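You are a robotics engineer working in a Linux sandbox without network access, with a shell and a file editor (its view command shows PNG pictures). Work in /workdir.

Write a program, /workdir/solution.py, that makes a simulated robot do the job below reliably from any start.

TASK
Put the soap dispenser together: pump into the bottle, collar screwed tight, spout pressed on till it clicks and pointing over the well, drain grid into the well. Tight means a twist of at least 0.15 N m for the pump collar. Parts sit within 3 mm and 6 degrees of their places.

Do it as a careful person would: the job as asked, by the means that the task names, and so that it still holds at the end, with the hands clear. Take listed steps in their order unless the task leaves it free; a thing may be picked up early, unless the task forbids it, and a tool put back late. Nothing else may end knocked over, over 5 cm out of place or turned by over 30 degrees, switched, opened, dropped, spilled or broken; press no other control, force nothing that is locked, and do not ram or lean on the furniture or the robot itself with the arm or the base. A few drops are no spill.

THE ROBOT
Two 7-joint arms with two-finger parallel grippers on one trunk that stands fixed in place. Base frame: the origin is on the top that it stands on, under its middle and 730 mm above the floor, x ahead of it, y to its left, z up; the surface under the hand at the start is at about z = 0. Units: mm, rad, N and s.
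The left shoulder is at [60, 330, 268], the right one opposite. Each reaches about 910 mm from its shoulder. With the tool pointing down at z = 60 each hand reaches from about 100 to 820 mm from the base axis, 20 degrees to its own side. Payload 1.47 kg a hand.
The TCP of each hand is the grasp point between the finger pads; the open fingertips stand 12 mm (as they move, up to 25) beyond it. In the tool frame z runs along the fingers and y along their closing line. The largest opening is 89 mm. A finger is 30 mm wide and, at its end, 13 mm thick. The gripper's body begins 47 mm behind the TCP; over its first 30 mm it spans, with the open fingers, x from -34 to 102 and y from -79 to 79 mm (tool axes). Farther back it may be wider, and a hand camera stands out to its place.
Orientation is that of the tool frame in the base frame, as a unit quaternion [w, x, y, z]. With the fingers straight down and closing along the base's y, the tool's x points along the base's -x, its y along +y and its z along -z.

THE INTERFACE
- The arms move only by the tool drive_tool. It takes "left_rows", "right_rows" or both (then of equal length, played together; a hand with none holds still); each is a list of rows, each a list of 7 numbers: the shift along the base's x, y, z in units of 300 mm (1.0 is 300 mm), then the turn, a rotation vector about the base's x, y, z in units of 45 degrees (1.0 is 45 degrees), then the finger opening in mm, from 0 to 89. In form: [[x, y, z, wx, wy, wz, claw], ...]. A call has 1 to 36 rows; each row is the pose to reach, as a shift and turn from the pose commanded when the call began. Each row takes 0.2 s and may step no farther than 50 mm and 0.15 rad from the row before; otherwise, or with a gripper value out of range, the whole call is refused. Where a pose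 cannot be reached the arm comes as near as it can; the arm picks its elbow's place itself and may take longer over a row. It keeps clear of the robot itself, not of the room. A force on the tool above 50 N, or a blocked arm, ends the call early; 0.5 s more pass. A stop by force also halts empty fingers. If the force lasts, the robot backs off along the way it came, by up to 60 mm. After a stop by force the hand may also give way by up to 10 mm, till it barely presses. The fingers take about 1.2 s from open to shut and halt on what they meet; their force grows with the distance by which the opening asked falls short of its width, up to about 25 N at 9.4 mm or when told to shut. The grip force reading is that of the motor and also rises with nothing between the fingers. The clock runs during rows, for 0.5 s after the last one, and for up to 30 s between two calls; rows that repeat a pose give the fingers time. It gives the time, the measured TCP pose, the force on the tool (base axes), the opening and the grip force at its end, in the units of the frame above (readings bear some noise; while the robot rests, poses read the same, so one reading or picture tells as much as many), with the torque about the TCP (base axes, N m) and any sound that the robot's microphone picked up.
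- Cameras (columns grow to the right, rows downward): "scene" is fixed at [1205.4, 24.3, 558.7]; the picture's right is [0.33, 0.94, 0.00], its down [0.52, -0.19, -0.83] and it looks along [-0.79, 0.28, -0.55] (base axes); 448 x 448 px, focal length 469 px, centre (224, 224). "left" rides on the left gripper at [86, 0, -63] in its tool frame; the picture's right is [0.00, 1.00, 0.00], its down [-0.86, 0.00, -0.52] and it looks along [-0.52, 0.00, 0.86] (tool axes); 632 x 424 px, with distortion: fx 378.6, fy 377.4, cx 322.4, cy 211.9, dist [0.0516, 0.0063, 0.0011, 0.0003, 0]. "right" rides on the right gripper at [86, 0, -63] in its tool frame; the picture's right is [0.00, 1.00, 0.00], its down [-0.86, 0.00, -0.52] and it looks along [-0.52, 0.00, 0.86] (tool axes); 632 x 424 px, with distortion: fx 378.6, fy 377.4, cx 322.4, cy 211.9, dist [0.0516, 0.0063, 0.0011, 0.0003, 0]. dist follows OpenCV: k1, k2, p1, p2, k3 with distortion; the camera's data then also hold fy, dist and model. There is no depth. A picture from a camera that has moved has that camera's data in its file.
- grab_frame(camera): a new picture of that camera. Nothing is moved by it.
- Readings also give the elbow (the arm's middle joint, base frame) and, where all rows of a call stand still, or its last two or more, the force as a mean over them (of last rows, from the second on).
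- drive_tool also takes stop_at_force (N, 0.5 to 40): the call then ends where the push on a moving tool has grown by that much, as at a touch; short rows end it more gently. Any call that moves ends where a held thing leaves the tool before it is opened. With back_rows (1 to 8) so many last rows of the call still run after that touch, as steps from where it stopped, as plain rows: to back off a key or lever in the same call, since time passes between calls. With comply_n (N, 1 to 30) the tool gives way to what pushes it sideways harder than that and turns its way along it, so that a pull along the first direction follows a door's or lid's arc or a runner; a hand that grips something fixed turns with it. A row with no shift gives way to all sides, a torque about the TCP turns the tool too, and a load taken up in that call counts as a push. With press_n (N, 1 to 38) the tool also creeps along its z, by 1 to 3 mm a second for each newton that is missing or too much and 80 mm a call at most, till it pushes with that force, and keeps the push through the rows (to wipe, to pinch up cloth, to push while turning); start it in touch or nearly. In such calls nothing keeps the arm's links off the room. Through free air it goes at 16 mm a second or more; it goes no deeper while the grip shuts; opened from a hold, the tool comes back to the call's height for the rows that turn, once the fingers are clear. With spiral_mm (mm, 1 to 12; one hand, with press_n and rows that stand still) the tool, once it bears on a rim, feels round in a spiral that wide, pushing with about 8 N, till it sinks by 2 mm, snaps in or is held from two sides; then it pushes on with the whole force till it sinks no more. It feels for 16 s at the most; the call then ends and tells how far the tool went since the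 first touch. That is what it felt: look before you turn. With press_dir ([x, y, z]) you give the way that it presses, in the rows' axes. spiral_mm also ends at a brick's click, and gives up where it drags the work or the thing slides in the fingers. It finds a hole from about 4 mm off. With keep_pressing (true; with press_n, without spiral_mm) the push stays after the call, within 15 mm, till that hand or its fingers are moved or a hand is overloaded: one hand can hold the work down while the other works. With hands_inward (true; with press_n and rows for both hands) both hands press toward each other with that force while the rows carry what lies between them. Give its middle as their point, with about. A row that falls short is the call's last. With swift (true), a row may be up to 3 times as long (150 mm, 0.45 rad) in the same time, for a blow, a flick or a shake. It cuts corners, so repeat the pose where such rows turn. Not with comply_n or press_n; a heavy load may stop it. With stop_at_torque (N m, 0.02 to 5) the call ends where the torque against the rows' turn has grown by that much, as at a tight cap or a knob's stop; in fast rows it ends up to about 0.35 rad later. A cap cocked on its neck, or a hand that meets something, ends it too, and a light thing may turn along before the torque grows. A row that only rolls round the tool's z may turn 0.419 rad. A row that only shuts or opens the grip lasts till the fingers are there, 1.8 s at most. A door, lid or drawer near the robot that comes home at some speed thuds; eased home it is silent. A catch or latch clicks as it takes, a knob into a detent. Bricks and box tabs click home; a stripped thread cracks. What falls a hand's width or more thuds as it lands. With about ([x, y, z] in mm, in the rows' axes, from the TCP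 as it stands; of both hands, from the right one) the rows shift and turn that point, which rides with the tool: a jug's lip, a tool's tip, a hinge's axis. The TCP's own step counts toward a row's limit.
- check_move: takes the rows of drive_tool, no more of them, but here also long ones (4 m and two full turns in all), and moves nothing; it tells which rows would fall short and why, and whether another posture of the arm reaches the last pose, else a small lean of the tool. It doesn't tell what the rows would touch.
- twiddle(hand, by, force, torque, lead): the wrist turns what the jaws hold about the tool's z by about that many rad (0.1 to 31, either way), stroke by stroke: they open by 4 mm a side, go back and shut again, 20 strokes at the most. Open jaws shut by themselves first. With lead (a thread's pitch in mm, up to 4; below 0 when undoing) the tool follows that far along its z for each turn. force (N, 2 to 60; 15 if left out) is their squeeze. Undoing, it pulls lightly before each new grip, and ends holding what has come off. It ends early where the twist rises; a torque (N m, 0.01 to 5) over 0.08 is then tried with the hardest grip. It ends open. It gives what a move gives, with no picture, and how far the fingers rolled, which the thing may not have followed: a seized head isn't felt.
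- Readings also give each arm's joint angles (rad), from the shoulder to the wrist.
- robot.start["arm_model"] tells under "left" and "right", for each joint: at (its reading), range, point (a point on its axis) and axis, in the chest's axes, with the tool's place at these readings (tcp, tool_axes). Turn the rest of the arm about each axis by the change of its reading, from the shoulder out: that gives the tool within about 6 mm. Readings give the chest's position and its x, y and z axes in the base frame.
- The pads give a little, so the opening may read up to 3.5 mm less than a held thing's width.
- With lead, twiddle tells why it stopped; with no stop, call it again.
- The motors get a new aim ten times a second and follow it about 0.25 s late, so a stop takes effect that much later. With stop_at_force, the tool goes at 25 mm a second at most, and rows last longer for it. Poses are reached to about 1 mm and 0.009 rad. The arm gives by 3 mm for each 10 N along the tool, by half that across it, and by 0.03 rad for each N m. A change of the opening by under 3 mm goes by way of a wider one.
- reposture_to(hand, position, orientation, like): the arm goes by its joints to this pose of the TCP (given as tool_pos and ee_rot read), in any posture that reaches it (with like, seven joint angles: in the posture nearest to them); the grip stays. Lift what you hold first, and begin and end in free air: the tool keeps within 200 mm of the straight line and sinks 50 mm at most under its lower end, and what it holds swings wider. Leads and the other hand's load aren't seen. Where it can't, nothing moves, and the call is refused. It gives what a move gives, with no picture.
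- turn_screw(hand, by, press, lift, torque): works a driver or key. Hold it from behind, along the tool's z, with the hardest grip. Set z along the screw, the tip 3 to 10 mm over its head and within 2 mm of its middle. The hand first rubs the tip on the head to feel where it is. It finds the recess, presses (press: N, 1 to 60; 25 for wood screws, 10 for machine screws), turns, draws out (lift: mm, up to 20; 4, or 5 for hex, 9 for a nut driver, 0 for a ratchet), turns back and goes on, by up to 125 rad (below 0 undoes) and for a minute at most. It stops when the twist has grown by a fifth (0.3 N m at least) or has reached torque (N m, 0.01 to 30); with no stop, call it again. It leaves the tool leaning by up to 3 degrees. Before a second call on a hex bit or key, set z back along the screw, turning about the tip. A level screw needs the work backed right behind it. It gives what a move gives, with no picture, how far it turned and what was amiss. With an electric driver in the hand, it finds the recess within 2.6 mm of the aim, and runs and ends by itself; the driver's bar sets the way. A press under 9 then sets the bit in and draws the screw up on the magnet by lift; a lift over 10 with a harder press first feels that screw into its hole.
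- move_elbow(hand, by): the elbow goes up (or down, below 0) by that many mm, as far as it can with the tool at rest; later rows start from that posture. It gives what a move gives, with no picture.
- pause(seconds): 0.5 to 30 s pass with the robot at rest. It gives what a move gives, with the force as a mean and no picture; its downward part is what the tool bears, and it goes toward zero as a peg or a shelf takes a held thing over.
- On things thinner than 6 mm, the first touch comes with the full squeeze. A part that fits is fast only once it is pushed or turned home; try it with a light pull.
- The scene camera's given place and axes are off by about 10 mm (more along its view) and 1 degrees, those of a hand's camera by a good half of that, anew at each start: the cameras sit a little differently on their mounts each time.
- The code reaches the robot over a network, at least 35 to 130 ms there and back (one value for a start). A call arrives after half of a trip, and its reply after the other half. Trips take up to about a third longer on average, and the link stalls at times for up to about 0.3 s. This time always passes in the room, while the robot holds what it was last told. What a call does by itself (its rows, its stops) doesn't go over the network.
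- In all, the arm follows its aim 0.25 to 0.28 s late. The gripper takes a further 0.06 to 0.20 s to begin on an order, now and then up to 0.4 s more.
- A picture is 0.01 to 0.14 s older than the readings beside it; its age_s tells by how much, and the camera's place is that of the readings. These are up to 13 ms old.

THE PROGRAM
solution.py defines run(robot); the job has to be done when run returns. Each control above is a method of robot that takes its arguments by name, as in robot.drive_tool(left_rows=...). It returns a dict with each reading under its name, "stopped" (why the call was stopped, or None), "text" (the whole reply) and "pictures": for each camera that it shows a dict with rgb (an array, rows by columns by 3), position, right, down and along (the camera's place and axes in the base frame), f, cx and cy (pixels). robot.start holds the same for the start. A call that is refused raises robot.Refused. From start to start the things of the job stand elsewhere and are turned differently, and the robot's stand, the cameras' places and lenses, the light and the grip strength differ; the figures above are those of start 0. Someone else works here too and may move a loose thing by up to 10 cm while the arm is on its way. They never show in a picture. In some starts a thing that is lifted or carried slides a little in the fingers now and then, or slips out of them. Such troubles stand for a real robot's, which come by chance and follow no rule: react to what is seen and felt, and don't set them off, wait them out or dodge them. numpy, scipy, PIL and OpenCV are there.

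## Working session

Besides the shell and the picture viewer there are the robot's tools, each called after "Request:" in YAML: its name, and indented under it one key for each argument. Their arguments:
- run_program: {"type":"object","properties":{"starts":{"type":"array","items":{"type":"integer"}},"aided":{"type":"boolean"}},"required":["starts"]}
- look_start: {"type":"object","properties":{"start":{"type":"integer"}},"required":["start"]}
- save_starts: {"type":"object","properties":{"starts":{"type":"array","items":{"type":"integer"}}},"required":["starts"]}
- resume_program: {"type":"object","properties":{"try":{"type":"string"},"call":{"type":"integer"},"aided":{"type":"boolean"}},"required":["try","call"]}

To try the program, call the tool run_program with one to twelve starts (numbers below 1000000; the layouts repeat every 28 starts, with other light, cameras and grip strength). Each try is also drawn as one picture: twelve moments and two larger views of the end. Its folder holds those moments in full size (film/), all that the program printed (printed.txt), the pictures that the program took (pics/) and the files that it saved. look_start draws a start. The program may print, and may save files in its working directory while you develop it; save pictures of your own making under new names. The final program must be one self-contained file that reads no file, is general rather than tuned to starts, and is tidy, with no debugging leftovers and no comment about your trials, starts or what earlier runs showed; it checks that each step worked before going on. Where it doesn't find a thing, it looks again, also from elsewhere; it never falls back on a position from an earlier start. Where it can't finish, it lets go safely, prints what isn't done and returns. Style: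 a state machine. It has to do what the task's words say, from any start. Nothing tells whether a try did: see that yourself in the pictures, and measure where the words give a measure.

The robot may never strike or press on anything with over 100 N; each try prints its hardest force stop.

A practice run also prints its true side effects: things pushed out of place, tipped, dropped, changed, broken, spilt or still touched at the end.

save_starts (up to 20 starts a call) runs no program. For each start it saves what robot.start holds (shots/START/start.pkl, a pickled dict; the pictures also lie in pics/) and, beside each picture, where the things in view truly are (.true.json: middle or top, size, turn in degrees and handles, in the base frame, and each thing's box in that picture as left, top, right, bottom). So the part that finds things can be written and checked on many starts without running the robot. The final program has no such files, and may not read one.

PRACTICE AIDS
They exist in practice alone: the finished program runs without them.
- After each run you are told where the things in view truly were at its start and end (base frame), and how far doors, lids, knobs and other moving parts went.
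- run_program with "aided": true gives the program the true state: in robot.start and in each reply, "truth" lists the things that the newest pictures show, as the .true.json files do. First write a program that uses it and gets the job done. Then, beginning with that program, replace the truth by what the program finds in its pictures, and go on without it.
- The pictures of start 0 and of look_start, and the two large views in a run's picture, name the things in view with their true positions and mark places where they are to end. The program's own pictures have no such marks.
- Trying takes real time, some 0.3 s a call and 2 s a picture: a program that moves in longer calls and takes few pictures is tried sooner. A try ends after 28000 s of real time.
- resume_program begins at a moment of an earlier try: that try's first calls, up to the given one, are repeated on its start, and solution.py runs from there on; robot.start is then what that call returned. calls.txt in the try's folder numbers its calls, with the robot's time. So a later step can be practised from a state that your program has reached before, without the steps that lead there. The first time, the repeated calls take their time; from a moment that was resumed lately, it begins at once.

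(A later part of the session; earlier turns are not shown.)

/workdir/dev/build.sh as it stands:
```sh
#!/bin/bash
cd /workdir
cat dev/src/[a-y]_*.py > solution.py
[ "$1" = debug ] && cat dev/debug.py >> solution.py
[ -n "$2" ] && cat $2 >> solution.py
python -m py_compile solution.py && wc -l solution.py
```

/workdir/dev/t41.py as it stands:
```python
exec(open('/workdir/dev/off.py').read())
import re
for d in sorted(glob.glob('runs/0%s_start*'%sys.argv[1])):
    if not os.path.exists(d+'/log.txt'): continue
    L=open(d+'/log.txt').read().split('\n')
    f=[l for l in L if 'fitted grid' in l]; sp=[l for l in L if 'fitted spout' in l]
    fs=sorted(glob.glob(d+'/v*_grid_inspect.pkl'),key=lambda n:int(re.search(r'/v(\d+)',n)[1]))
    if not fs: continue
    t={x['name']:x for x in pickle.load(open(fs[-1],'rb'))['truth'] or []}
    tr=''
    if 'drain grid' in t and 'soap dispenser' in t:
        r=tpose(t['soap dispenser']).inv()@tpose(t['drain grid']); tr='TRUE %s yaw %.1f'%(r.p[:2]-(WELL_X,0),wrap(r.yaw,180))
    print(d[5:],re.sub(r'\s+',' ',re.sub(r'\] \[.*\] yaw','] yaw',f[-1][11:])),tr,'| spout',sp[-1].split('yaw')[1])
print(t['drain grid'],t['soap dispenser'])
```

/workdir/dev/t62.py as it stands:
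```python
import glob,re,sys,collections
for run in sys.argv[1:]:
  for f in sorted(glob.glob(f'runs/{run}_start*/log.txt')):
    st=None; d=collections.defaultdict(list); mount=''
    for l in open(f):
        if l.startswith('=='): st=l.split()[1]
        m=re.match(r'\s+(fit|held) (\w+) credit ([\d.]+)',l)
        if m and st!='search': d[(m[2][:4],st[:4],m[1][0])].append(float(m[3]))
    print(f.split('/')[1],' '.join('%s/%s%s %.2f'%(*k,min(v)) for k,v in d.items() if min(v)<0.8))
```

```bash
cd /workdir; cat dev/src/e_plan.py; sed -n 1,40p dev/src/a_geometry.py
```

```text
# ---------------------------------------------------------------------------- planning

STRETCH = 643.0
PLAY = 12.0         # how much wider than a part the fingers are opened
HAND_BOXES = [((-29, 29), (-52, 52), (-62, -47)), ((-35, 35), (-52, 52), (-80, -62)),
              ((-38, 38), (-52, 52), (-185, -80)), ((-60, 60), (-60, 60), (-300, -185)),
              ((-57, -30), (-16, 16), (-124, -80)), ((72, 111), (-23, 23), (-105, -62)),
              ((30, 95), (-23, 23), (-130, -85)), ((-8, 8), (-88, 88), (-92, -42))]
HAND_CORNERS = np.vstack([box(*b) for b in HAND_BOXES])
POSTURES = np.array([aimed(0, lean, side) for lean in range(-36, 57, 4) for side in range(-48, 49, 4)])


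@dataclasses.dataclass(frozen=True, eq=False)
class Handle:
    """Where fingers can hold a part: they close along the frame's y, or anyhow across its z if it is round."""

    frame: Pose
    width: float
    round: bool


@dataclasses.dataclass(frozen=True, eq=False)
class Part:
    """A part to be fitted, and how it is held and put in its place."""

    shape: Shape
    seat: Pose          # its place when let go, in the dispenser's frame
    entry: float        # how far above that place it first may touch
    snug: float         # how far above that place the fit gets close
    floor: float        # the height on it that the fingertips stay above
    width: float
    lift: float         # how far it has to rise to come free
    lean: float         # the hand's preferred lean
    headings: dict      # the headings of the hand about it, each with its cost
    lies: tuple         # the ways it can lie on the table, the best first
    handles: tuple      # where it can be held for laying it down elsewhere

    @property
    def name(self):
        return self.shape.name

    def resting(self, R):
        """Its pose on the table with these axes and with its middle over the origin."""
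        return Pose((*-R[:2] @ self.shape.middle, -(self.shape.corners @ R[2]).min()), R)

    def rests(self):
        return [self.resting(R) for R in self.lies]

    def leanings(self):
        """Poses that it can only keep against something."""
        return [self.resting(turn(axis, angle) @ R) for R in self.lies for axis in "xy" for angle in (-50, -25, 25, 50)]

    def holds(self):
        """The tool's poses, in the part's frame, that suit fitting it, each with its cost, the cheapest first."""
        sides = (0, -3, 3, -6, 6) if self.shape.period else (0,)
        options = itertools.product(self.headings.items(), range(-52, 53, 4), sides, (0, -6, 6))
        return sorted(((cost + abs(lean - self.lean) + 6 * abs(side) + 3 * abs(offset),
                        self.hold(aimed(heading, lean, side), offset))
                       for (heading, cost), lean, side, offset in options), key=first_of)

    def hold(self, R, offset=0.0):
        """The tool's pose, in the part's frame, with these axes and as low as the fingertips may go."""
        rise = 2.5 + 8 * abs(R[2, 2]) + 16 * abs(R[2, 0]) + offset * R[2, 0] + (self.width / 2 + 10) * abs(R[2, 1])
        return Pose((self.floor + rise) * UP - R @ (offset, 0, pad_middle(self.width)), R)


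UPRIGHT, OVERTURNED = np.eye(3), turn("x", 180)
ALL_ROUND = dict.fromkeys(range(0, 360, 10), 0)
ACROSS_NOZZLE = {half + skew: abs(skew) + half / 20 for half in (0, 180) for skew in (0, -12, 12, -22, 22)}
PARTS = (
    Part(PUMP, seat=Pose((NECK_X, 0, NECK_TOP - FLANGE)), entry=FLANGE, snug=38, floor=FLANGE + 2, width=14,
         lift=102, lean=8, headings=ALL_ROUND, lies=(turn("y", 83.7),),
         handles=(Handle(Pose((0, 0, 70)), 16, True), Handle(Pose((0, 0, 112)), 14, True))),
    Part(COLLAR, seat=Pose((NECK_X, 0, 103)), entry=45, snug=9, floor=0, width=36,
         lift=12, lean=0, headings=ALL_ROUND, lies=(UPRIGHT, turn("y", 90), OVERTURNED),
         handles=(Handle(Pose((0, 0, 7)), 36, True), Handle(Pose((0, 0, 8.5), turn("x", 90)), 17, False))),
    Part(SPOUT, seat=Pose((NECK_X, 0, 138)), entry=10, snug=10, floor=0, width=26,
         lift=12, lean=0, headings=ACROSS_NOZZLE,
         lies=(UPRIGHT, turn("xy", (90, 9.7)), turn("xy", (-90, 9.7)), OVERTURNED),
         handles=(Handle(Pose((0, 0, 11)), 26, True), Handle(Pose((32, 0, 18), turn("y", 90)), 7, True))),
    Part(GRID, seat=Pose((WELL_X, 0, WELL_FLOOR)), entry=30, snug=30, floor=DECK - 1, width=22,
         lift=12, lean=-20, headings={0: 0, 180: 30},
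         lies=(UPRIGHT, turn("x", 134), turn("y", 155.4), OVERTURNED),
         handles=(Handle(Pose((0, 0, 24)), 22, False),
                  *(Handle(Pose((x, 0, 6)), 64, False) for x in (-36, 0, 36)),
                  *(Handle(Pose((0, y, 6), turn("x", 90)), 12, False) for y in (-27, 27)))),
)


def cloud_of(things):
    return np.vstack([np.zeros((0, 3))] + [pose @ shape.cloud for shape, pose in things])


def stretch(tool):
    """How far the wrist is from the shoulder with the tool so."""
    flange = tool @ (0, 0, -247) - SHOULDER
    along = flange @ tool.R[:, 2]
    return np.hypot(along, np.sqrt(flange @ flange - along ** 2) - 76)


def within_reach(tool):
    """The pose, with the fingers leaning outward as far as is needed to reach it."""
    axis = turn("z", azimuth(tool.p)) @ [0, -2, 0]
    for _ in range(25):
        if stretch(tool) > STRETCH - 8:
            tool = tool.nudged(np.r_[0, 0, 0, axis])
    return tool


@functools.cache
def tip_corners(width):
    """The corners of the fingertips as they close on a thing of that width."""
    outer = (width + PLAY) / 2 + 13
    return box((-16, 16), (-outer, outer), [fingertip(width)])


def clearance(tool, opening, cloud, load=None, deftness=1):
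    """The distance, up to 20, of the hand and its load from the cloud and, but for the fingers, from the table.

    That of the fingertips, whose place is known best, counts deftness times.
    """
    inner, tip = opening / 2, fingertip(opening)
    boxes = [((-16, 16), (inner, inner + 14), (-30, tip)), ((-16, 16), (inner, inner + 31), (-60, tip - 45)),
             *HAND_BOXES]
    corners = HAND_CORNERS
    if load is not None:
        extent = np.vstack([load, load * (1, -1, 1)])
        boxes.append(np.c_[extent.min(0) - 7, extent.max(0) + 7])
        corners = np.vstack([corners, load])
    low, high = np.moveaxis(np.array(boxes, float), 2, 0)
    local = tool.inv() @ cloud
    local[:, 1] = np.abs(local[:, 1])
    local = local[((local > low.min(0) - 20) & (local < high.max(0) + 20)).all(1), None]
    beyond = np.maximum(np.maximum(low - local, local - high), 0)
    distances = np.sqrt(np.einsum("ijk,ijk->ij", beyond, beyond).min(0, initial=400))
    return min(deftness * distances[0], *distances[1:], (tool @ corners)[:, 2].min())


def strain(tools, width, cloud, play=PLAY):
    """How awkward these poses of the tool are; infinite if one can't be taken."""
    reach = max(stretch(tool) for tool in tools)
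    roll = max(abs(wrap(heading_of(tool.R) - azimuth(tool.p))) for tool in tools)
    if reach > STRETCH or roll > 140:
        return np.inf
    room = 20
    for tool in tools:
        room = min(room, clearance(tool, width + play, cloud, deftness=3))
        if room < 3.5:
            return np.inf
    return max(reach - STRETCH + 20, 0) + max(roll - 100, 0) / 2 + roll / 20 + 0.4 * max(15 - room, 0) ** 2


def vantage(point, heading, things):
    """The tool's pose for a close look at the point from that side, past the things or else from far above."""
    cloud = cloud_of(things)
    for lean, distance in itertools.product((0, 15, 45, 30), range(180, 400, 20)):
        tool = within_reach(viewpoint(point, heading, lean, distance))
        hidden = any(shape.hides(pose.inv() @ [point], pose.inv() @ tool @ CAMERA)[0] for shape, pose in things)
        if not hidden and clearance(tool, OPEN, cloud) > 19:
            break
    return tool


def way_down(shape, tool):
    """The poses from which the hand looks at a thing on its way to this grasp."""
    near = tool @ Pose((0, 0, -45 if shape is PUMP else -27))
    return [within_reach(near.shifted(45 * UP)), within_reach(near)]


def way_up(part, tool):
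    """The poses by which the hand lifts a part from this grasp."""
    free = tool.shifted(part.lift * UP)
    return [free, within_reach(free.shifted(25 * UP)), within_reach(free.shifted(50 * UP))]


def way_in(part, tool, dispenser):
    """The poses by which the held part comes to its place, from that place upward; the grid passes the nozzle."""
    hover = tool.shifted((part.entry + 10) * UP)
    return [tool, hover, hover.shifted(dispenser.R @ (35 if part.shape is GRID else 0, 0, 18))]


def grasp_strain(part, tool, width, cloud, failed):
    """How awkward it is to take the part with this pose of the tool."""
    if (tool.R[2, 2] > -0.55 or stretch(tool) > STRETCH or (tool @ tip_corners(width))[:, 2].min() < 1
            or any(np.linalg.norm(tool.step_to(other)) < 15 for other in failed)
            or strain([tool], width, cloud) == np.inf):
        return np.inf
    return strain([tool, *way_down(part.shape, tool), *way_up(part, tool)], width, cloud)


def best_seat(part, grip, dispenser, cloud):
    """The cost and the pose of the part's place, turned as suits the hand that holds it so."""
    seats = [dispenser @ part.seat @ Pose(R=turn("z", yaw)) for yaw in np.arange(0, 360, part.shape.period or 15)]
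    return min(((strain(way_in(part, seat @ grip.inv(), dispenser), part.width, cloud), seat) for seat in seats),
               key=first_of)


def squared(part, grip):
    """The grip once the pads have centred the part and set its axis along their faces."""
    pads = np.array([0, 0, pad_middle(part.width)])
    axis = grip.R[:, 2]
    grip = Pose(pads, spin(np.degrees(np.cross(axis, axis * (1, 0, 1))))) @ grip.shifted(-pads)
    return grip.shifted((0, -grip.p[1], 0))


def best_grasp(part, pose, dispenser, cloud, failed):
    """The easiest pose of the tool from which the part can be lifted and fitted, or None."""
    best, lowest, seat_costs = None, np.inf, {}
    for cost, hold in part.holds:
        if cost >= lowest:
            break
        cost += grasp_strain(part, pose @ hold, part.width, cloud, failed)
        if cost < lowest:
            grip = squared(part, hold.inv())
            key = tuple(np.round(grip.R.ravel() if part.shape.period else grip.R[:, 2], 2))
            if key not in seat_costs:
                seat_costs[key] = best_seat(part, grip, dispenser, cloud)[0]
            cost += seat_costs[key]
        if cost < lowest:
            best, lowest = pose @ hold, cost
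    return best


def best_posture(part, grip, width, rank=0):
    """The cost and the pose of the tool that leaves the held part over the origin, as near its best rest as may be."""
    ups = POSTURES[:, 2]
    bottom = (grip @ part.shape.corners @ ups.T).min(0)
    hand = np.minimum((tip_corners(width) @ ups.T).min(0) - 1, (HAND_CORNERS @ ups.T).min(0) - 4)
    middle = grip @ part.shape.middle
    amiss = np.abs(np.degrees(np.arccos(np.clip(ups @ grip.R[:, 2], -1, 1))) - part.rests[0].tilt)
    lean = np.degrees(np.arccos(-ups[:, 2]))
    costs = 2 * amiss + 0.3 * lean + (ups @ middle - bottom) + 100 * np.maximum(bottom - hand, 0)
    best = costs.argsort()[rank]
    R = POSTURES[best]
    return costs[best], Pose((*-R[:2] @ middle, -min(bottom[best], hand[best])), R)


def handle_grasps(part, pose):
    """Poses of the tool at the part's handles, with the fingertips clear of what it lies on, and the widths."""
    support = max((pose @ part.shape.corners)[:, 2].min(), 0)
    for handle in part.handles:
        for roll, pitch in itertools.product(range(0, 360, 12 if handle.round else 180), range(0, 360, 6)):
            pads = pose @ handle.frame @ Pose(R=turn("yz", (pitch, roll)))
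            if pads.R[2, 2] < -0.55:
                tool = pads @ Pose((0, 0, -pad_middle(handle.width)))
                upward = pads.R[2] * (1, 0, 1)
                wanting = support + 2 - (tool @ tip_corners(handle.width))[:, 2].min()
                shift = upward / (upward @ upward) * max(wanting, 0)
                if shift[2] > (-9 if handle.width > 20 else -6):
                    yield tool @ Pose(shift), handle.width


def best_handle(part, pose, cloud, failed):
    """The pose of the tool and the width by which the part is best moved and righted, or None."""
    own = pose @ part.shape.cloud
    options = [(best_posture(part, tool.inv() @ pose, width)[0] + 0.5 * np.linalg.norm(swing_of(tool.R)), tool, width)
               for tool, width in handle_grasps(part, pose) if clearance(tool, width + 5, own) > 0.5]
    best, lowest = None, np.inf
    for cost, tool, width in sorted(options, key=first_of):
        if cost >= lowest:
            break
        cost += grasp_strain(part, tool, width, cloud, failed) / 2
        if cost < lowest:
            best, lowest = (tool, width), cost
    return best


def best_release(part, grip, width, spots, cloud, near):
    """The pose of the tool that lays the held part down with room round it and its top toward the robot."""
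    room = cKDTree(cloud[:, :2]).query(spots[:, :2])[0]
    reach = np.linalg.norm((spots - SHOULDER)[:, :2], axis=1)
    costs = np.maximum(130 - room, 0) + np.abs(reach - 590) / 2 + np.linalg.norm((spots - near)[:, :2], axis=1) / 8
    for rank in (0, 5, 20, 60, 150, 300):
        _, posture = best_posture(part, grip, width, rank)
        options = []
        for number, heading in itertools.product(costs.argsort()[:240:10], range(-140, 141, 20)):
            tool = Pose(spots[number], turn("z", heading)) @ posture
            outward = turn("z", azimuth(tool.p))[:, 0] @ (tool @ grip).R[:, 2]
            way = [tool, within_reach(tool.shifted(50 * UP)), within_reach(tool @ Pose((0, 0, -35)))]
            options.append((costs[number] + 40 * outward + strain(way, width, cloud), tool))
        cost, tool = min(options, key=first_of, default=(np.inf, None))
        if cost < np.inf:
            return tool
    raise Setback("there is no room to lay the %s down" % part.name)


def open_shifts(shape, pose, others, band, lengths):
    """The level shifts by which a thing meets no other one, and does not leave that band of x."""
    own, x = pose @ shape.cloud, (pose @ shape.middle)[0]
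    raised = own[own[:, 2] > own[:, 2].min() + 3]
    for length, way in itertools.product(lengths, range(0, 360, 15)):
        shift = length * turn("z", way)[:, 0]
        swept = np.vstack([raised + share * shift for share in np.linspace(0.15, 1, 6)])
        if (min(band[0], x) <= x + shift[0] <= max(band[1], x)
                and all(other.height(where.inv() @ swept).min() > -1 for other, where in others)):
            yield shift


def holder_grasp(holder, shift, cloud):
    """The pose of the tool from which the holder is best moved by that shift, or None."""
    options = []
    for quarter, lean in itertools.product(range(0, 360, 90), range(-24, 25, 8)):
        tool = holder @ Pose((0, 0, HOLDER_TOP - 12), aimed(quarter, lean))
        ends = (tool, tool.shifted(shift))
        options.append((abs(lean) + strain([*ends, *(pose for end in ends for pose in way_down(HOLDER, end))],
                                           HOLDER_WIDTH, cloud), tool))
    cost, tool = min(options, key=first_of)
    return tool if cost < np.inf else None


def best_holder_place(part, pose, holder, others, band):
    """Where the holder is to go so that the part can be taken, or None; others are all things but these two."""
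    cloud, things = cloud_of(others), [*others, (part.shape, pose)]
    own = cKDTree((pose @ part.shape.cloud)[:, :2])
    shifts = sorted(open_shifts(HOLDER, holder, things, band, (40, 70, 100)),
                    key=lambda shift: 0.3 * np.linalg.norm(shift) - own.query((holder.p + shift)[:2])[0])
    for shift in [shift for shift in shifts if holder_grasp(holder, shift, cloud)][:3]:
        if best_handle(part, pose, np.vstack([cloud, holder.shifted(shift) @ HOLDER.cloud]), ()):
            return holder.shifted(shift)
    return None


def drag_way(part, pose, shift, cloud):
    """The first and the last pose of the shut hand that draws the part along by its top, or None."""
    own = pose @ part.shape.cloud
    top = own[own[:, 2] > own[:, 2].max() - 2].mean(0)
    for lean, side in sorted(itertools.product(range(-45, 46, 15), repeat=2), key=np.linalg.norm):
        options = []
        for heading in range(-160, 161, 20):
            R = aimed(heading, lean, side)
            first = Pose(top - R @ (-11 * np.sign(lean), 0, fingertip(0)), R)
            ends = (first, first.shifted(shift))
            way = [*ends, *(tool for end in ends for tool in way_down(part.shape, end))]
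            options.append((strain(way, 0, cloud, play=0), ends))
        cost, ends = min(options, key=first_of)
        if cost < 45:
            return ends
    return None


def best_drag(part, pose, others, band):
    """The way of the drag after which the part can be taken or else has most room, or None."""
    own, cloud = pose @ part.shape.cloud, cloud_of(others)
    if own[:, 2].min() > WELL_FLOOR + 5:
        return None
    walls = cKDTree(cloud[cloud[:, 2] > own[:, 2].min() + 3, :2])
    shifts = sorted(open_shifts(part.shape, pose, others, band, (12, 25, 50, 80)),
                    key=lambda shift: 0.1 * shift[0] - min(walls.query((own + shift)[:, :2])[0].min(), 50))[:12]
    takable = (shift for shift in shifts[::2] if best_handle(part, pose.shifted(shift), cloud, ()))
    ways = (drag_way(part, pose, shift, cloud) for shift in itertools.chain(takable, shifts[:2]))
    return next(filter(None, ways), None)
"""Assembles the soap dispenser with the left arm: pump, collar, spout, drain grid.

Every part is a small model of convex solids whose edges are fitted to the pictures of the
hand camera. Units are mm, N and degrees unless a name says otherwise.
"""
import dataclasses
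import functools
import itertools
import re

import cv2
import numpy as np
from scipy.spatial import ConvexHull, cKDTree
from scipy.spatial.transform import Rotation

UP = np.array([0.0, 0.0, 1.0])


# ---------------------------------------------------------------------------- geometry

def turn(axis, degrees):
    return Rotation.from_euler(axis, degrees, degrees=True).as_matrix()


def spin(vector):
    return cv2.Rodrigues(np.radians(vector))[0]


def wrap(degrees, period=360.0):
    return (degrees + period / 2) % period - period / 2


def first_of(entry):
    return entry[0]


class Pose:
    """A rigid placement: origin p and axes R."""

    def __init__(self, p=(0, 0, 0), R=None):
```

Request:
run_program:
  starts: [84,85,86,87,88,89,90,91,92,93,94,95]

```text
start 84: the program ran to its end; ended at 448 s after 139 calls; force stops 0; side effects: none; picture: runs/040_start84/film.png
truly, at the start (base frame, mm): soap dispenser middle [609.0, 323.0, 53.0], turned 79.0 degrees; soap pump middle [632.0, 140.0, 73.0], turned 99.0 degrees; drain grid middle [739.0, 443.0, 17.0], turned 87.0 degrees; pump collar middle [737.0, 69.0, 9.0], turned 110.0 degrees; pump spout middle [726.0, 262.0, 12.0], turned 71.0 degrees; tea towel middle [452.0, -20.0, 3.0]; egg middle [418.0, 317.0, 26.0], turned 77.0 degrees; spray bottle trigger middle [502.0, -341.0, 225.0], turned to -0.0 degrees (shut 0.0, open 20.0); pump holder middle [632.0, 140.0, 48.0], turned 99.0 degrees; side plate middle [420.0, 300.0, 10.0], turned 90.0 degrees; egg middle [418.0, 267.0, 26.0], turned 77.0 degrees; measuring jug middle [200.0, -20.0, 73.0], turned -120.0 degrees; spray bottle middle [470.0, -360.0, 135.0], turned -150.0 degrees; mug middle [170.0, 220.0, 48.0],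 turned -130.0 degrees
truly, at the end (base frame, mm): soap dispenser middle [608.0, 323.0, 53.0], turned 79.0 degrees; soap pump middle [597.0, 266.0, 81.0], turned 110.0 degrees; drain grid middle [616.0, 360.0, 25.0], turned 79.0 degrees; pump collar middle [597.0, 266.0, 102.0], turned 115.0 degrees; pump spout middle [601.0, 289.0, 150.0], turned 78.0 degrees; spray bottle trigger middle [502.0, -341.0, 225.0], turned to -0.0 degrees (shut 0.0, open 20.0); pump holder middle [632.0, 140.0, 48.0], turned 99.0 degrees; egg middle [418.0, 317.0, 26.0], turned 77.0 degrees; spray bottle middle [470.0, -360.0, 135.0], turned -150.0 degrees; egg middle [418.0, 267.0, 26.0], turned 77.0 degrees; side plate middle [420.0, 300.0, 10.0], turned 90.0 degrees
truly, parts that move: spray bottle trigger turns from 0 (shut) to 20 (open) degrees: -0 at the start, -0 to -0 on the way, -0 at the end

start 85: the program ran to its end; ended at 436 s after 130 calls; force stops 0; side effects: none; picture: runs/040_start85/film.png
truly, at the start (base frame, mm): soap dispenser middle [613.0, 336.0, 53.0], turned 98.0 degrees; soap pump middle [653.0, 99.0, 73.0], turned 83.0 degrees; drain grid middle [732.0, 372.0, 17.0], turned 88.0 degrees; pump collar middle [608.0, -42.0, 9.0], turned 76.0 degrees; pump spout middle [724.0, 179.0, 12.0], turned 86.0 degrees; measuring jug middle [200.0, -20.0, 73.0], turned -120.0 degrees; tea towel middle [452.0, -20.0, 3.0]; egg middle [418.0, 317.0, 26.0], turned 77.0 degrees; egg middle [418.0, 267.0, 26.0], turned 77.0 degrees; spray bottle trigger middle [502.0, -341.0, 225.0], turned to -0.0 degrees (shut 0.0, open 20.0); side plate middle [420.0, 300.0, 10.0], turned 90.0 degrees; mug middle [170.0, 220.0, 48.0], turned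 -130.0 degrees; pump holder middle [653.0, 99.0, 48.0], turned 83.0 degrees; spray bottle middle [470.0, -360.0, 135.0], turned -150.0 degrees; kitchen scale middle [240.0, -280.0, 9.0], turned -90.0 degrees
truly, at the end (base frame, mm): soap dispenser middle [618.0, 337.0, 53.0], turned 91.0 degrees; soap pump middle [619.0, 278.0, 81.0], turned 91.0 degrees; drain grid middle [618.0, 375.0, 25.0], turned 91.0 degrees; pump collar middle [619.0, 279.0, 102.0], turned 89.0 degrees; pump spout middle [619.0, 301.0, 150.0], turned 91.0 degrees; spray bottle trigger middle [502.0, -341.0, 225.0], turned to -0.0 degrees (shut 0.0, open 20.0); pump holder middle [653.0, 99.0, 48.0], turned 83.0 degrees; egg middle [418.0, 317.0, 26.0], turned 77.0 degrees; spray bottle middle [470.0, -360.0, 135.0], turned -150.0 degrees; egg middle [418.0, 267.0, 26.0], turned 77.0 degrees; side plate middle [420.0, 300.0, 10.0], turned 90.0 degrees
truly, parts that move: spray bottle trigger turns from 0 (shut) to 20 (open) degrees: -0 at the start, -0 to -0 on the way, -0 at the end

start 86: the program ran to its end; ended at 479 s after 152 calls; force stops 0; side effects: none; picture: runs/040_start86/film.png
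truly, at the start (base frame, mm): soap dispenser middle [607.0, 307.0, 53.0], turned 86.0 degrees; soap pump middle [731.0, 82.0, 73.0], turned 81.0 degrees; drain grid middle [664.0, 497.0, 17.0], turned 78.0 degrees; pump collar middle [695.0, -16.0, 9.0], turned 102.0 degrees; pump spout middle [654.0, 144.0, 12.0], turned 78.0 degrees; egg middle [418.0, 317.0, 26.0], turned 77.0 degrees; measuring jug middle [200.0, -20.0, 73.0], turned -120.0 degrees; side plate middle [420.0, 300.0, 10.0], turned 90.0 degrees; egg middle [418.0, 267.0, 26.0], turned 77.0 degrees; tea towel middle [452.0, -20.0, 3.0]; spray bottle middle [470.0, -360.0, 135.0], turned -150.0 degrees; kitchen scale middle [240.0, -280.0, 9.0], turned -90.0 degrees; mug middle [170.0, 220.0, 48.0], turned -130.0 degrees
truly, at the end (base frame, mm): soap dispenser middle [607.0, 306.0, 53.0], turned 86.0 degrees; soap pump middle [603.0, 247.0, 81.0], turned 86.0 degrees; drain grid middle [611.0, 344.0, 25.0], turned 85.0 degrees; pump collar middle [603.0, 248.0, 102.0], turned 74.0 degrees; pump spout middle [605.0, 270.0, 150.0], turned 85.0 degrees; egg middle [418.0, 317.0, 26.0], turned 77.0 degrees; pump holder middle [731.0, 82.0, 48.0], turned 81.0 degrees; spray bottle middle [470.0, -360.0, 135.0], turned -150.0 degrees; egg middle [418.0, 267.0, 26.0], turned 77.0 degrees; side plate middle [420.0, 300.0, 10.0], turned 90.0 degrees
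Setback: the grid is not where it was

start 87: the program ran to its end; ended at 672 s after 180 calls; force stops 0; side effects: none; picture: runs/040_start87/film.png
truly, at the start (base frame, mm): soap dispenser middle [623.0, 348.0, 53.0], turned 88.0 degrees; soap pump middle [606.0, 73.0, 73.0], turned 87.0 degrees; drain grid middle [734.0, 332.0, 17.0], turned 82.0 degrees; pump collar middle [759.0, 77.0, 9.0], turned 103.0 degrees; pump spout middle [645.0, 182.0, 12.0], turned 72.0 degrees; egg middle [418.0, 317.0, 26.0], turned 77.0 degrees; pump holder middle [606.0, 73.0, 48.0], turned 87.0 degrees; egg middle [418.0, 267.0, 26.0], turned 77.0 degrees; side plate middle [420.0, 300.0, 10.0], turned 90.0 degrees; tea towel middle [452.0, -20.0, 3.0]; measuring jug middle [200.0, -20.0, 73.0], turned -120.0 degrees; mug middle [170.0, 220.0, 48.0], turned -130.0 degrees
truly, at the end (base frame, mm): soap dispenser middle [625.0, 349.0, 53.0], turned 85.0 degrees; soap pump middle [620.0, 292.0, 82.0], turned 109.0 degrees; drain grid middle [630.0, 386.0, 25.0], turned 85.0 degrees; pump collar middle [620.0, 291.0, 102.0], turned 117.0 degrees; pump spout middle [622.0, 314.0, 150.0], turned 85.0 degrees; egg middle [418.0, 317.0, 26.0], turned 77.0 degrees; egg middle [418.0, 267.0, 26.0], turned 77.0 degrees; spray bottle middle [470.0, -360.0, 135.0], turned -150.0 degrees; pump holder middle [606.0, 73.0, 48.0], turned 87.0 degrees; side plate middle [420.0, 300.0, 10.0], turned 90.0 degrees

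start 88: the program ran to its end; ended at 413 s after 135 calls; force stops 0; side effects: none; picture: runs/040_start88/film.png
truly, at the start (base frame, mm): soap dispenser middle [605.0, 329.0, 53.0], turned 76.0 degrees; soap pump middle [636.0, 107.0, 73.0], turned 77.0 degrees; drain grid middle [750.0, 424.0, 17.0], turned 95.0 degrees; pump collar middle [649.0, 13.0, 9.0], turned 62.0 degrees; pump spout middle [735.0, 199.0, 12.0], turned 101.0 degrees; egg middle [418.0, 317.0, 26.0], turned 77.0 degrees; egg middle [418.0, 267.0, 26.0], turned 77.0 degrees; side plate middle [420.0, 300.0, 10.0], turned 90.0 degrees; tea towel middle [452.0, -20.0, 3.0]; pump holder middle [636.0, 107.0, 48.0], turned 77.0 degrees; spray bottle trigger middle [502.0, -342.0, 225.0], turned to -0.0 degrees (shut 0.0, open 20.0); measuring jug middle [200.0, -20.0, 73.0], turned -120.0 degrees; mug middle [170.0, 220.0, 48.0], turned -130.0 degrees; spray bottle middle [470.0, -360.0, 135.0], turned -150.0 degrees
truly, at the end (base frame, mm): soap dispenser middle [605.0, 328.0, 53.0], turned 75.0 degrees; soap pump middle [590.0, 272.0, 81.0], turned 90.0 degrees; drain grid middle [616.0, 365.0, 25.0], turned 75.0 degrees; pump collar middle [590.0, 272.0, 102.0], turned 112.0 degrees; pump spout middle [596.0, 294.0, 150.0], turned 75.0 degrees; spray bottle trigger middle [502.0, -342.0, 225.0], turned to -0.0 degrees (shut 0.0, open 20.0); pump holder middle [636.0, 107.0, 48.0], turned 77.0 degrees; egg middle [418.0, 317.0, 26.0], turned 77.0 degrees; spray bottle middle [470.0, -360.0, 135.0], turned -150.0 degrees; egg middle [418.0, 267.0, 26.0], turned 77.0 degrees; side plate middle [420.0, 300.0, 10.0], turned 90.0 degrees
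truly, parts that move: spray bottle trigger turns from 0 (shut) to 20 (open) degrees: -0 at the start, -0 to -0 on the way, -0 at the end

start 89: the program ran to its end; ended at 414 s after 135 calls; force stops 0; side effects: none; picture: runs/040_start89/film.png
truly, at the start (base frame, mm): soap dispenser middle [627.0, 269.0, 53.0], turned 90.0 degrees; soap pump middle [697.0, 91.0, 73.0], turned 112.0 degrees; drain grid middle [656.0, 495.0, 17.0], turned 80.0 degrees; pump collar middle [618.0, -23.0, 9.0], turned 126.0 degrees; pump spout middle [711.0, 189.0, 12.0], turned 104.0 degrees; tea towel middle [452.0, -20.0, 3.0]; egg middle [418.0, 317.0, 26.0], turned 77.0 degrees; egg middle [418.0, 267.0, 26.0], turned 77.0 degrees; side plate middle [420.0, 300.0, 10.0], turned 90.0 degrees; measuring jug middle [200.0, -20.0, 73.0], turned -120.0 degrees; spray bottle middle [470.0, -360.0, 135.0], turned -150.0 degrees; pump holder middle [697.0, 91.0, 48.0], turned 112.0 degrees; mug middle [170.0, 220.0, 48.0], turned -130.0 degrees
truly, at the end (base frame, mm): soap dispenser middle [628.0, 269.0, 53.0], turned 89.0 degrees; soap pump middle [626.0, 211.0, 81.0], turned 118.0 degrees; drain grid middle [628.0, 307.0, 25.0], turned 89.0 degrees; pump collar middle [627.0, 211.0, 102.0], turned 126.0 degrees; pump spout middle [627.0, 234.0, 150.0], turned 89.0 degrees; pump holder middle [697.0, 91.0, 48.0], turned 112.0 degrees; egg middle [418.0, 317.0, 26.0], turned 77.0 degrees; spray bottle middle [470.0, -360.0, 135.0], turned -150.0 degrees; egg middle [418.0, 267.0, 26.0], turned 77.0 degrees; side plate middle [420.0, 300.0, 10.0], turned 90.0 degrees

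start 90: the program ran to its end; ended at 435 s after 136 calls; force stops 0; side effects: none; picture: runs/040_start90/film.png
truly, at the start (base frame, mm): soap dispenser middle [626.0, 284.0, 53.0], turned 90.0 degrees; soap pump middle [657.0, 88.0, 73.0], turned 99.0 degrees; drain grid middle [743.0, 345.0, 17.0], turned 95.0 degrees; pump collar middle [729.0, 80.0, 9.0], turned 76.0 degrees; pump spout middle [743.0, 188.0, 12.0], turned 97.0 degrees; egg middle [418.0, 317.0, 26.0], turned 77.0 degrees; tea towel middle [452.0, -20.0, 3.0]; egg middle [418.0, 267.0, 26.0], turned 77.0 degrees; side plate middle [420.0, 300.0, 10.0], turned 90.0 degrees; measuring jug middle [200.0, -20.0, 73.0], turned -120.0 degrees; pump holder middle [657.0, 88.0, 48.0], turned 99.0 degrees; mug middle [170.0, 220.0, 48.0], turned -130.0 degrees; spray bottle middle [470.0, -360.0, 135.0], turned -150.0 degrees
truly, at the end (base frame, mm): soap dispenser middle [625.0, 284.0, 53.0], turned 89.0 degrees; soap pump middle [624.0, 225.0, 81.0], turned 105.0 degrees; drain grid middle [625.0, 322.0, 25.0], turned 89.0 degrees; pump collar middle [625.0, 226.0, 102.0], turned 53.0 degrees; pump spout middle [625.0, 248.0, 150.0], turned 89.0 degrees; pump holder middle [657.0, 88.0, 48.0], turned 99.0 degrees; egg middle [418.0, 317.0, 26.0], turned 77.0 degrees; spray bottle middle [470.0, -360.0, 135.0], turned -150.0 degrees; egg middle [418.0, 267.0, 26.0], turned 77.0 degrees; side plate middle [420.0, 300.0, 10.0], turned 90.0 degrees

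start 91: the program ran to its end; ended at 499 s after 150 calls; force stops 0; side effects: none; picture: runs/040_start91/film.png
truly, at the start (base frame, mm): soap dispenser middle [591.0, 283.0, 53.0], turned 94.0 degrees; soap pump middle [652.0, 91.0, 73.0], turned 109.0 degrees; drain grid middle [655.0, 480.0, 17.0], turned 133.0 degrees; pump collar middle [752.0, 81.0, 9.0], turned 127.0 degrees; pump spout middle [751.0, 169.0, 12.0], turned 86.0 degrees; egg middle [418.0, 317.0, 26.0], turned 77.0 degrees; egg middle [418.0, 267.0, 26.0], turned 77.0 degrees; side plate middle [420.0, 300.0, 10.0], turned 90.0 degrees; measuring jug middle [200.0, -20.0, 73.0], turned -120.0 degrees; tea towel middle [452.0, -20.0, 3.0]; mug middle [170.0, 220.0, 48.0], turned -130.0 degrees; pump holder middle [652.0, 91.0, 48.0], turned 109.0 degrees; spray bottle middle [470.0, -360.0, 135.0], turned -150.0 degrees; kitchen scale middle [240.0, -280.0, 9.0], turned -90.0 degrees
truly, at the end (base frame, mm): soap dispenser middle [599.0, 284.0, 53.0], turned 87.0 degrees; soap pump middle [595.0, 226.0, 81.0], turned 114.0 degrees; drain grid middle [600.0, 322.0, 25.0], turned 86.0 degrees; pump collar middle [595.0, 226.0, 102.0], turned 145.0 degrees; pump spout middle [597.0, 249.0, 150.0], turned 87.0 degrees; pump holder middle [652.0, 91.0, 48.0], turned 109.0 degrees; egg middle [418.0, 317.0, 26.0], turned 77.0 degrees; egg middle [418.0, 267.0, 26.0], turned 77.0 degrees; spray bottle middle [470.0, -360.0, 135.0], turned -150.0 degrees; side plate middle [420.0, 300.0, 10.0], turned 90.0 degrees
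Setback: the dispenser is not where it was

start 92: the program ran to its end; ended at 427 s after 132 calls; force stops 0; side effects: none; picture: runs/040_start92/film.png
truly, at the start (base frame, mm): soap dispenser middle [579.0, 277.0, 53.0], turned 90.0 degrees; soap pump middle [733.0, 91.0, 73.0], turned 112.0 degrees; drain grid middle [601.0, 501.0, 17.0], turned 72.0 degrees; pump collar middle [631.0, 40.0, 9.0], turned 103.0 degrees; pump spout middle [743.0, 201.0, 12.0], turned 135.0 degrees; egg middle [418.0, 317.0, 26.0], turned 77.0 degrees; tea towel middle [452.0, -20.0, 3.0]; egg middle [418.0, 267.0, 26.0], turned 77.0 degrees; side plate middle [420.0, 300.0, 10.0], turned 90.0 degrees; pump holder middle [733.0, 91.0, 48.0], turned 112.0 degrees; measuring jug middle [200.0, -20.0, 73.0], turned -120.0 degrees; spray bottle middle [470.0, -360.0, 135.0], turned -150.0 degrees; mug middle [170.0, 220.0, 48.0], turned -130.0 degrees
truly, at the end (base frame, mm): soap dispenser middle [580.0, 277.0, 53.0], turned 87.0 degrees; soap pump middle [577.0, 219.0, 81.0], turned 120.0 degrees; drain grid middle [582.0, 315.0, 25.0], turned 87.0 degrees; pump collar middle [577.0, 219.0, 102.0], turned 102.0 degrees; pump spout middle [578.0, 241.0, 150.0], turned 88.0 degrees; egg middle [418.0, 317.0, 26.0], turned 77.0 degrees; pump holder middle [733.0, 91.0, 48.0], turned 112.0 degrees; spray bottle middle [470.0, -360.0, 135.0], turned -150.0 degrees; egg middle [418.0, 267.0, 26.0], turned 77.0 degrees; side plate middle [420.0, 300.0, 10.0], turned 90.0 degrees

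start 93: the program ran to its end; ended at 413 s after 130 calls; force stops 0; side effects: none; picture: runs/040_start93/film.png
truly, at the start (base frame, mm): soap dispenser middle [609.0, 315.0, 53.0], turned 87.0 degrees; soap pump middle [611.0, 86.0, 73.0], turned 83.0 degrees; drain grid middle [643.0, 495.0, 17.0], turned 103.0 degrees; pump collar middle [737.0, 136.0, 9.0], turned 68.0 degrees; pump spout middle [726.0, 306.0, 12.0], turned 112.0 degrees; tea towel middle [452.0, -20.0, 3.0]; spray bottle trigger middle [502.0, -342.0, 225.0], turned to -0.0 degrees (shut 0.0, open 20.0); pump holder middle [611.0, 86.0, 48.0], turned 83.0 degrees; egg middle [418.0, 317.0, 26.0], turned 77.0 degrees; measuring jug middle [200.0, -20.0, 73.0], turned -120.0 degrees; side plate middle [420.0, 300.0, 10.0], turned 90.0 degrees; egg middle [418.0, 267.0, 26.0], turned 77.0 degrees; spray bottle middle [470.0, -360.0, 135.0], turned -150.0 degrees
truly, at the end (base frame, mm): soap dispenser middle [609.0, 314.0, 53.0], turned 86.0 degrees; soap pump middle [606.0, 256.0, 81.0], turned 100.0 degrees; drain grid middle [612.0, 352.0, 25.0], turned 86.0 degrees; pump collar middle [605.0, 256.0, 102.0], turned 53.0 degrees; pump spout middle [607.0, 279.0, 150.0], turned 86.0 degrees; spray bottle trigger middle [502.0, -342.0, 225.0], turned to -0.0 degrees (shut 0.0, open 20.0); egg middle [418.0, 317.0, 26.0], turned 77.0 degrees; pump holder middle [611.0, 86.0, 48.0], turned 83.0 degrees; spray bottle middle [470.0, -360.0, 135.0], turned -150.0 degrees; egg middle [418.0, 267.0, 26.0], turned 77.0 degrees; side plate middle [420.0, 300.0, 10.0], turned 90.0 degrees
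truly, parts that move: spray bottle trigger turns from 0 (shut) to 20 (open) degrees: -0 at the start, -0 to -0 on the way, -0 at the end

start 94: the program ran to its end; ended at 456 s after 142 calls; force stops 0; side effects: none; picture: runs/040_start94/film.png
truly, at the start (base frame, mm): soap dispenser middle [591.0, 335.0, 53.0], turned 92.0 degrees; soap pump middle [659.0, 118.0, 73.0], turned 90.0 degrees; drain grid middle [733.0, 322.0, 17.0], turned 106.0 degrees; pump collar middle [625.0, 49.0, 9.0], turned 78.0 degrees; pump spout middle [747.0, 176.0, 12.0], turned 106.0 degrees; egg middle [418.0, 317.0, 26.0], turned 77.0 degrees; egg middle [418.0, 267.0, 26.0], turned 77.0 degrees; side plate middle [420.0, 300.0, 10.0], turned 90.0 degrees; measuring jug middle [200.0, -20.0, 73.0], turned -120.0 degrees; tea towel middle [452.0, -20.0, 3.0]; mug middle [170.0, 220.0, 48.0], turned -130.0 degrees; pump holder middle [659.0, 118.0, 48.0], turned 90.0 degrees; spray bottle middle [470.0, -360.0, 135.0], turned -150.0 degrees; kitchen scale middle [240.0, -280.0, 9.0], turned -90.0 degrees
truly, at the end (base frame, mm): soap dispenser middle [595.0, 336.0, 53.0], turned 87.0 degrees; soap pump middle [592.0, 278.0, 81.0], turned 102.0 degrees; drain grid middle [597.0, 375.0, 25.0], turned 87.0 degrees; pump collar middle [592.0, 278.0, 102.0], turned 151.0 degrees; pump spout middle [593.0, 301.0, 150.0], turned 87.0 degrees; pump holder middle [659.0, 118.0, 48.0], turned 90.0 degrees; egg middle [418.0, 317.0, 26.0], turned 77.0 degrees; spray bottle middle [470.0, -360.0, 135.0], turned -150.0 degrees; egg middle [418.0, 267.0, 26.0], turned 77.0 degrees; side plate middle [420.0, 300.0, 10.0], turned 90.0 degrees

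start 95: the program ran to its end; ended at 832 s after 260 calls; force stops 0; side effects: none; picture: runs/040_start95/film.png
truly, at the start (base frame, mm): soap dispenser middle [586.0, 343.0, 53.0], turned 91.0 degrees; soap pump middle [655.0, 109.0, 73.0], turned 114.0 degrees; drain grid middle [712.0, 483.0, 17.0], turned 69.0 degrees; pump collar middle [676.0, -24.0, 9.0], turned 110.0 degrees; pump spout middle [710.0, 309.0, 12.0], turned 128.0 degrees; tea towel middle [452.0, -20.0, 3.0]; pump holder middle [655.0, 109.0, 48.0], turned 114.0 degrees; egg middle [418.0, 317.0, 26.0], turned 77.0 degrees; egg middle [418.0, 267.0, 26.0], turned 77.0 degrees; side plate middle [420.0, 300.0, 10.0], turned 90.0 degrees; measuring jug middle [200.0, -20.0, 73.0], turned -120.0 degrees
truly, at the end (base frame, mm): soap dispenser middle [594.0, 345.0, 53.0], turned 82.0 degrees; soap pump middle [586.0, 287.0, 81.0], turned 112.0 degrees; drain grid middle [599.0, 382.0, 25.0], turned 82.0 degrees; pump collar middle [586.0, 287.0, 102.0], turned 119.0 degrees; pump spout middle [588.0, 310.0, 150.0], turned 83.0 degrees; spray bottle trigger middle [502.0, -342.0, 225.0], turned to -0.0 degrees (shut 0.0, open 20.0); pump holder middle [655.0, 109.0, 48.0], turned 114.0 degrees; egg middle [418.0, 317.0, 26.0], turned 77.0 degrees; spray bottle middle [470.0, -360.0, 135.0], turned -150.0 degrees; egg middle [418.0, 267.0, 26.0], turned 77.0 degrees; side plate middle [420.0, 300.0, 10.0], turned 90.0 degrees
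truly, parts that move: spray bottle trigger turns from 0 (shut) to 20 (open) degrees: -0 at the start, -0 to -0 on the way, -0 at the end
Setback: the dispenser is not where it was
Setback: the arm was stopped: the held thing left the tool
The spout has slipped out of the fingers.
Setback: the spout was laid down to be taken anew
Setback: the spout was laid down to be taken anew
Setback: the spout is not where it was
```

```bash
cd /workdir; for s in 85 91 95 94 84; do echo "#### $s"; sed -n '/== screw/,/== survey spout/p' runs/040_start$s/log.txt | grep -E "twidd|fit disp|fitted|SETBACK|==" | sed 's/J \[[^]]*\]//' | cut -c1-330; done; python dev/t41.py 40 2>&1 | tail -14; python dev/t62.py 040
```

```text
#### 85
== screw collar real 315
    fit dispenser credit 1.00 [612.75 334.91   0.  ] yaw 97.8 tilt 0.0 
  #68 twidd t231 [621.  278.4 123.9] h-113.0 l-0.1 F [0.24, -0.28, 0.14] Tz 0.0 gap 53.6 0.1   ['fingers rolled: 11.31', 'strokes: 5']
  #70 twidd t274 [621.1 277.1 121.3] h-33.6 l-0.6 F [0.19, 0.09, 0.1] Tz -0.01 gap 51.9 0.0  the twist at the wrist rose to the torque asked for ['fingers rolled: 7.679', 'strokes: 5']
  #72 twidd t288 [621.1 277.9 121. ] h-16.3 l-0.9 F [0.2, 0.2, 0.23] Tz 0.03 gap 53.2 0.0  the twist at the wrist rose to the torque asked for ['fingers rolled: 0.035', 'strokes: 2']
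== inspect collar real 479
    fit dispenser credit 0.42 [614.48 336.2    0.  ] yaw 94.0 tilt 0.0 
    fit dispenser credit 0.98 [617.61 336.48   0.  ] yaw 91.0 tilt 0.0 
    fitted collar True [ 0.1   0.   -8.69] [-57.9    0.    94.31] yaw -0.0 tilt 0.8
== survey spout real 493
#### 91
== screw collar real 328
    fit dispenser credit 1.00 [591.29 282.54   0.  ] yaw 94.1 tilt 0.0 
  #76 twidd t242 [595.7 224.6 123.9] h-115.1 l-0.4 F [-0.01, 0.11, 0.14] Tz -0.05 gap 54.2 0.1   ['fingers rolled: 11.31', 'strokes: 5']
  #78 twidd t285 [596.1 225.1 121.3] h-41.5 l-0.3 F [0.01, 0.22, 0.02] Tz -0.02 gap 52.0 0.0  the twist at the wrist rose to the torque asked for ['fingers rolled: 7.662', 'strokes: 5']
  #80 twidd t300 [596.5 225.7 122.1] h-19.8 l-0.4 F [0.0, 0.13, -0.2] Tz -0.01 gap 52.3 0.0  the twist at the wrist rose to the torque asked for ['fingers rolled: 0.017', 'strokes: 2']
== inspect collar real 481
    fit dispenser credit 0.41 [595.41 284.18   0.  ] yaw 90.1 tilt 0.0 
    fit dispenser credit 0.49 [596.76 284.25   0.  ] yaw 88.8 tilt 0.0 
!! SETBACK the dispenser is not where it was
== recover collar real 497
== survey collar real 501
== inspect collar real 524
    fit dispenser credit 0.99 [599.05 284.5    0.  ] yaw 86.7 tilt 0.0 
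    fitted collar True [-0.16  0.05 -9.13] [-58.16   0.05  93.87] yaw -0.0 tilt 0.3
== survey spout real 535
#### 95
== screw collar real 321
    fit dispenser credit 1.00 [585.46 342.94   0.  ] yaw 90.7 tilt 0.0 
  #70 twidd t231 [586.8 285.6 124. ] h-113.3 l0.3 F [0.23, 0.24, -0.01] Tz -0.01 gap 54.0 0.0   ['fingers rolled: 11.31', 'strokes: 5']
  #72 twidd t274 [587.  286.1 120.3] h-30.4 l0.3 F [-0.1, -0.07, 0.12] Tz -0.01 gap 53.4 0.0  the twist at the wrist rose to the torque asked for ['fingers rolled: 7.33', 'strokes: 5']
  #74 twidd t288 [586.7 287.3 119.7] h-17.0 l0.1 F [0.08, 0.03, 0.01] Tz -0.01 gap 53.4 0.0  the twist at the wrist rose to the torque asked for ['fingers rolled: 0.035', 'strokes: 2']
== inspect collar real 481
    fit dispenser credit 0.43 [587.84 344.84   0.  ] yaw 87.3 tilt 0.0 
    fit dispenser credit 0.43 [589.06 344.79   0.  ] yaw 86.1 tilt 0.0 
!! SETBACK the dispenser is not where it was
== recover collar real 495
== survey collar real 498
== inspect collar real 517
    fit dispenser credit 0.98 [593.06 344.61   0.  ] yaw 82.4 tilt 0.0 
    fitted collar True [-0.3  -0.03 -9.49] [-58.3   -0.03  93.51] yaw 0.0 tilt 0.4
== survey spout real 531
#### 94
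== screw collar real 264
    fit dispenser credit 1.00 [590.47 335.52   0.  ] yaw 91.9 tilt 0.0 
  #70 twidd t218 [592.5 277.5 125.1] h-107.7 l-0.2 F [0.24, -0.05, 0.02] Tz -0.01 gap 53.9 0.0   ['fingers rolled: 11.205', 'strokes: 5']
  #72 twidd t260 [593.5 277.  120.7] h-34.7 l-0.8 F [-0.05, 0.02, 0.16] Tz 0.0 gap 52.0 0.1  the twist at the wrist rose to the torque asked for ['fingers rolled: 7.313', 'strokes: 5']
  #74 twidd t275 [593.2 277.8 120. ] h-14.3 l-0.9 F [0.05, 0.21, -0.11] Tz 0.02 gap 53.1 0.0  the twist at the wrist rose to the torque asked for ['fingers rolled: 0.017', 'strokes: 2']
== inspect collar real 409
    fit dispenser credit 0.96 [594.45 336.56   0.  ] yaw 87.4 tilt 0.0 
    fitted collar True [ 0.13 -0.08 -9.28] [-57.87  -0.08  93.72] yaw 0.0 tilt 0.8
== survey spout real 423
#### 84
== screw collar real 330
    fit dispenser credit 1.00 [609.07 323.36   0.  ] yaw 79.2 tilt 0.0 
  #70 twidd t233 [597.1 266.2 124.6] h-115.1 l0.1 F [-0.03, 0.19, 0.2] Tz 0.0 gap 53.5 0.0   ['fingers rolled: 11.31', 'strokes: 5']
  #72 twidd t276 [597.1 265.6 121.6] h-44.0 l-0.2 F [-0.03, -0.24, 0.0] Tz -0.03 gap 53.8 0.1  the twist at the wrist rose to the torque asked for ['fingers rolled: 7.784', 'strokes: 5']
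  #74 twidd t290 [597.6 265.8 121.9] h-19.5 l-0.1 F [0.09, 0.16, -0.07] Tz 0.02 gap 53.3 0.0  the twist at the wrist rose to the torque asked for ['fingers rolled: 0.017', 'strokes: 2']
== inspect collar real 475
    fit dispenser credit 0.99 [608.93 323.12   0.  ] yaw 78.6 tilt 0.0 
    fitted collar True [ -0.57   0.03 -10.01] [-58.57   0.03  92.99] yaw -0.0 tilt 0.7
== survey spout real 488
040_start87 grid True [-0.67 -1.35 0.05] yaw -0.2 tilt 0.2  | spout  -0.4 tilt 0.5
040_start88 grid True [ 0.27 -0.85 -0.86] yaw -0.1 tilt 0.5  | spout  -0.2 tilt 1.2
040_start89 grid True [0.37 0.17 0.39] yaw -0.3 tilt 1.2  | spout  0.0 tilt 0.3
040_start90 grid True [ 0.48 0.49 -0.2 ] yaw -0.1 tilt 0.5  | spout  -0.5 tilt 0.9
040_start91 grid True [-0.45 0.42 -0.25] yaw -0.4 tilt 0.5  | spout  0.1 tilt 0.8
040_start92 grid True [ 0.54 -0.19 -0.18] yaw -0.2 tilt 1.0  | spout  0.0 tilt 0.5
040_start93 grid True [ 0.25 -0.01 -0.76] yaw -0.4 tilt 0.3  | spout  -0.5 tilt 0.9
040_start94 grid True [ 1. -0.68 -0.57] yaw -0.0 tilt 0.9  | spout  0.0 tilt 0.2
040_start95 grid True [-0.26 0.13 -0.42] yaw -0.4 tilt 0.2  | spout  0.4 tilt 0.5
Traceback (most recent call last):
  File "/workdir/dev/t41.py", line 14, in <module>
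    print(t['drain grid'],t['soap dispenser'])
          ~^^^^^^^^^^^^^^
KeyError: 'drain grid'
040_start84 pump/aligh 0.66 grid/pickf 0.72
040_start85 pump/aligh 0.70 disp/inspf 0.42
040_start86 pump/aligh 0.73 grid/pickf 0.18
040_start87 pump/aligh 0.69 spou/pickf 0.73 grid/pickf 0.66
040_start88 grid/pickf 0.73
040_start89 grid/pickf 0.73
040_start90 pump/aligh 0.75 grid/pickf 0.61
040_start91 pump/aligh 0.74 disp/inspf 0.41 grid/pickf 0.70
040_start92 pump/aligh 0.72
040_start93 pump/aligh 0.77
040_start94 
040_start95 pump/pickf 0.79 pump/aligh 0.70 disp/inspf 0.43 spou/pickf 0.00 grid/pickf 0.68
```

```bash
cd /workdir; dev/build.sh; grep -n -i -E "practice|truth|pickle|open\(|debug|start [0-9]|trial" solution.py; awk 'length>120' solution.py | wc -l; python -m pyflakes solution.py 2>&1 | head; md5sum solution.py; cp -r dev/src dev/old/src9
```

```text
1671 solution.py
0
python3.13: No module named pyflakes
0ae14fbc04d7409a86b19d2650a94815  solution.py
```

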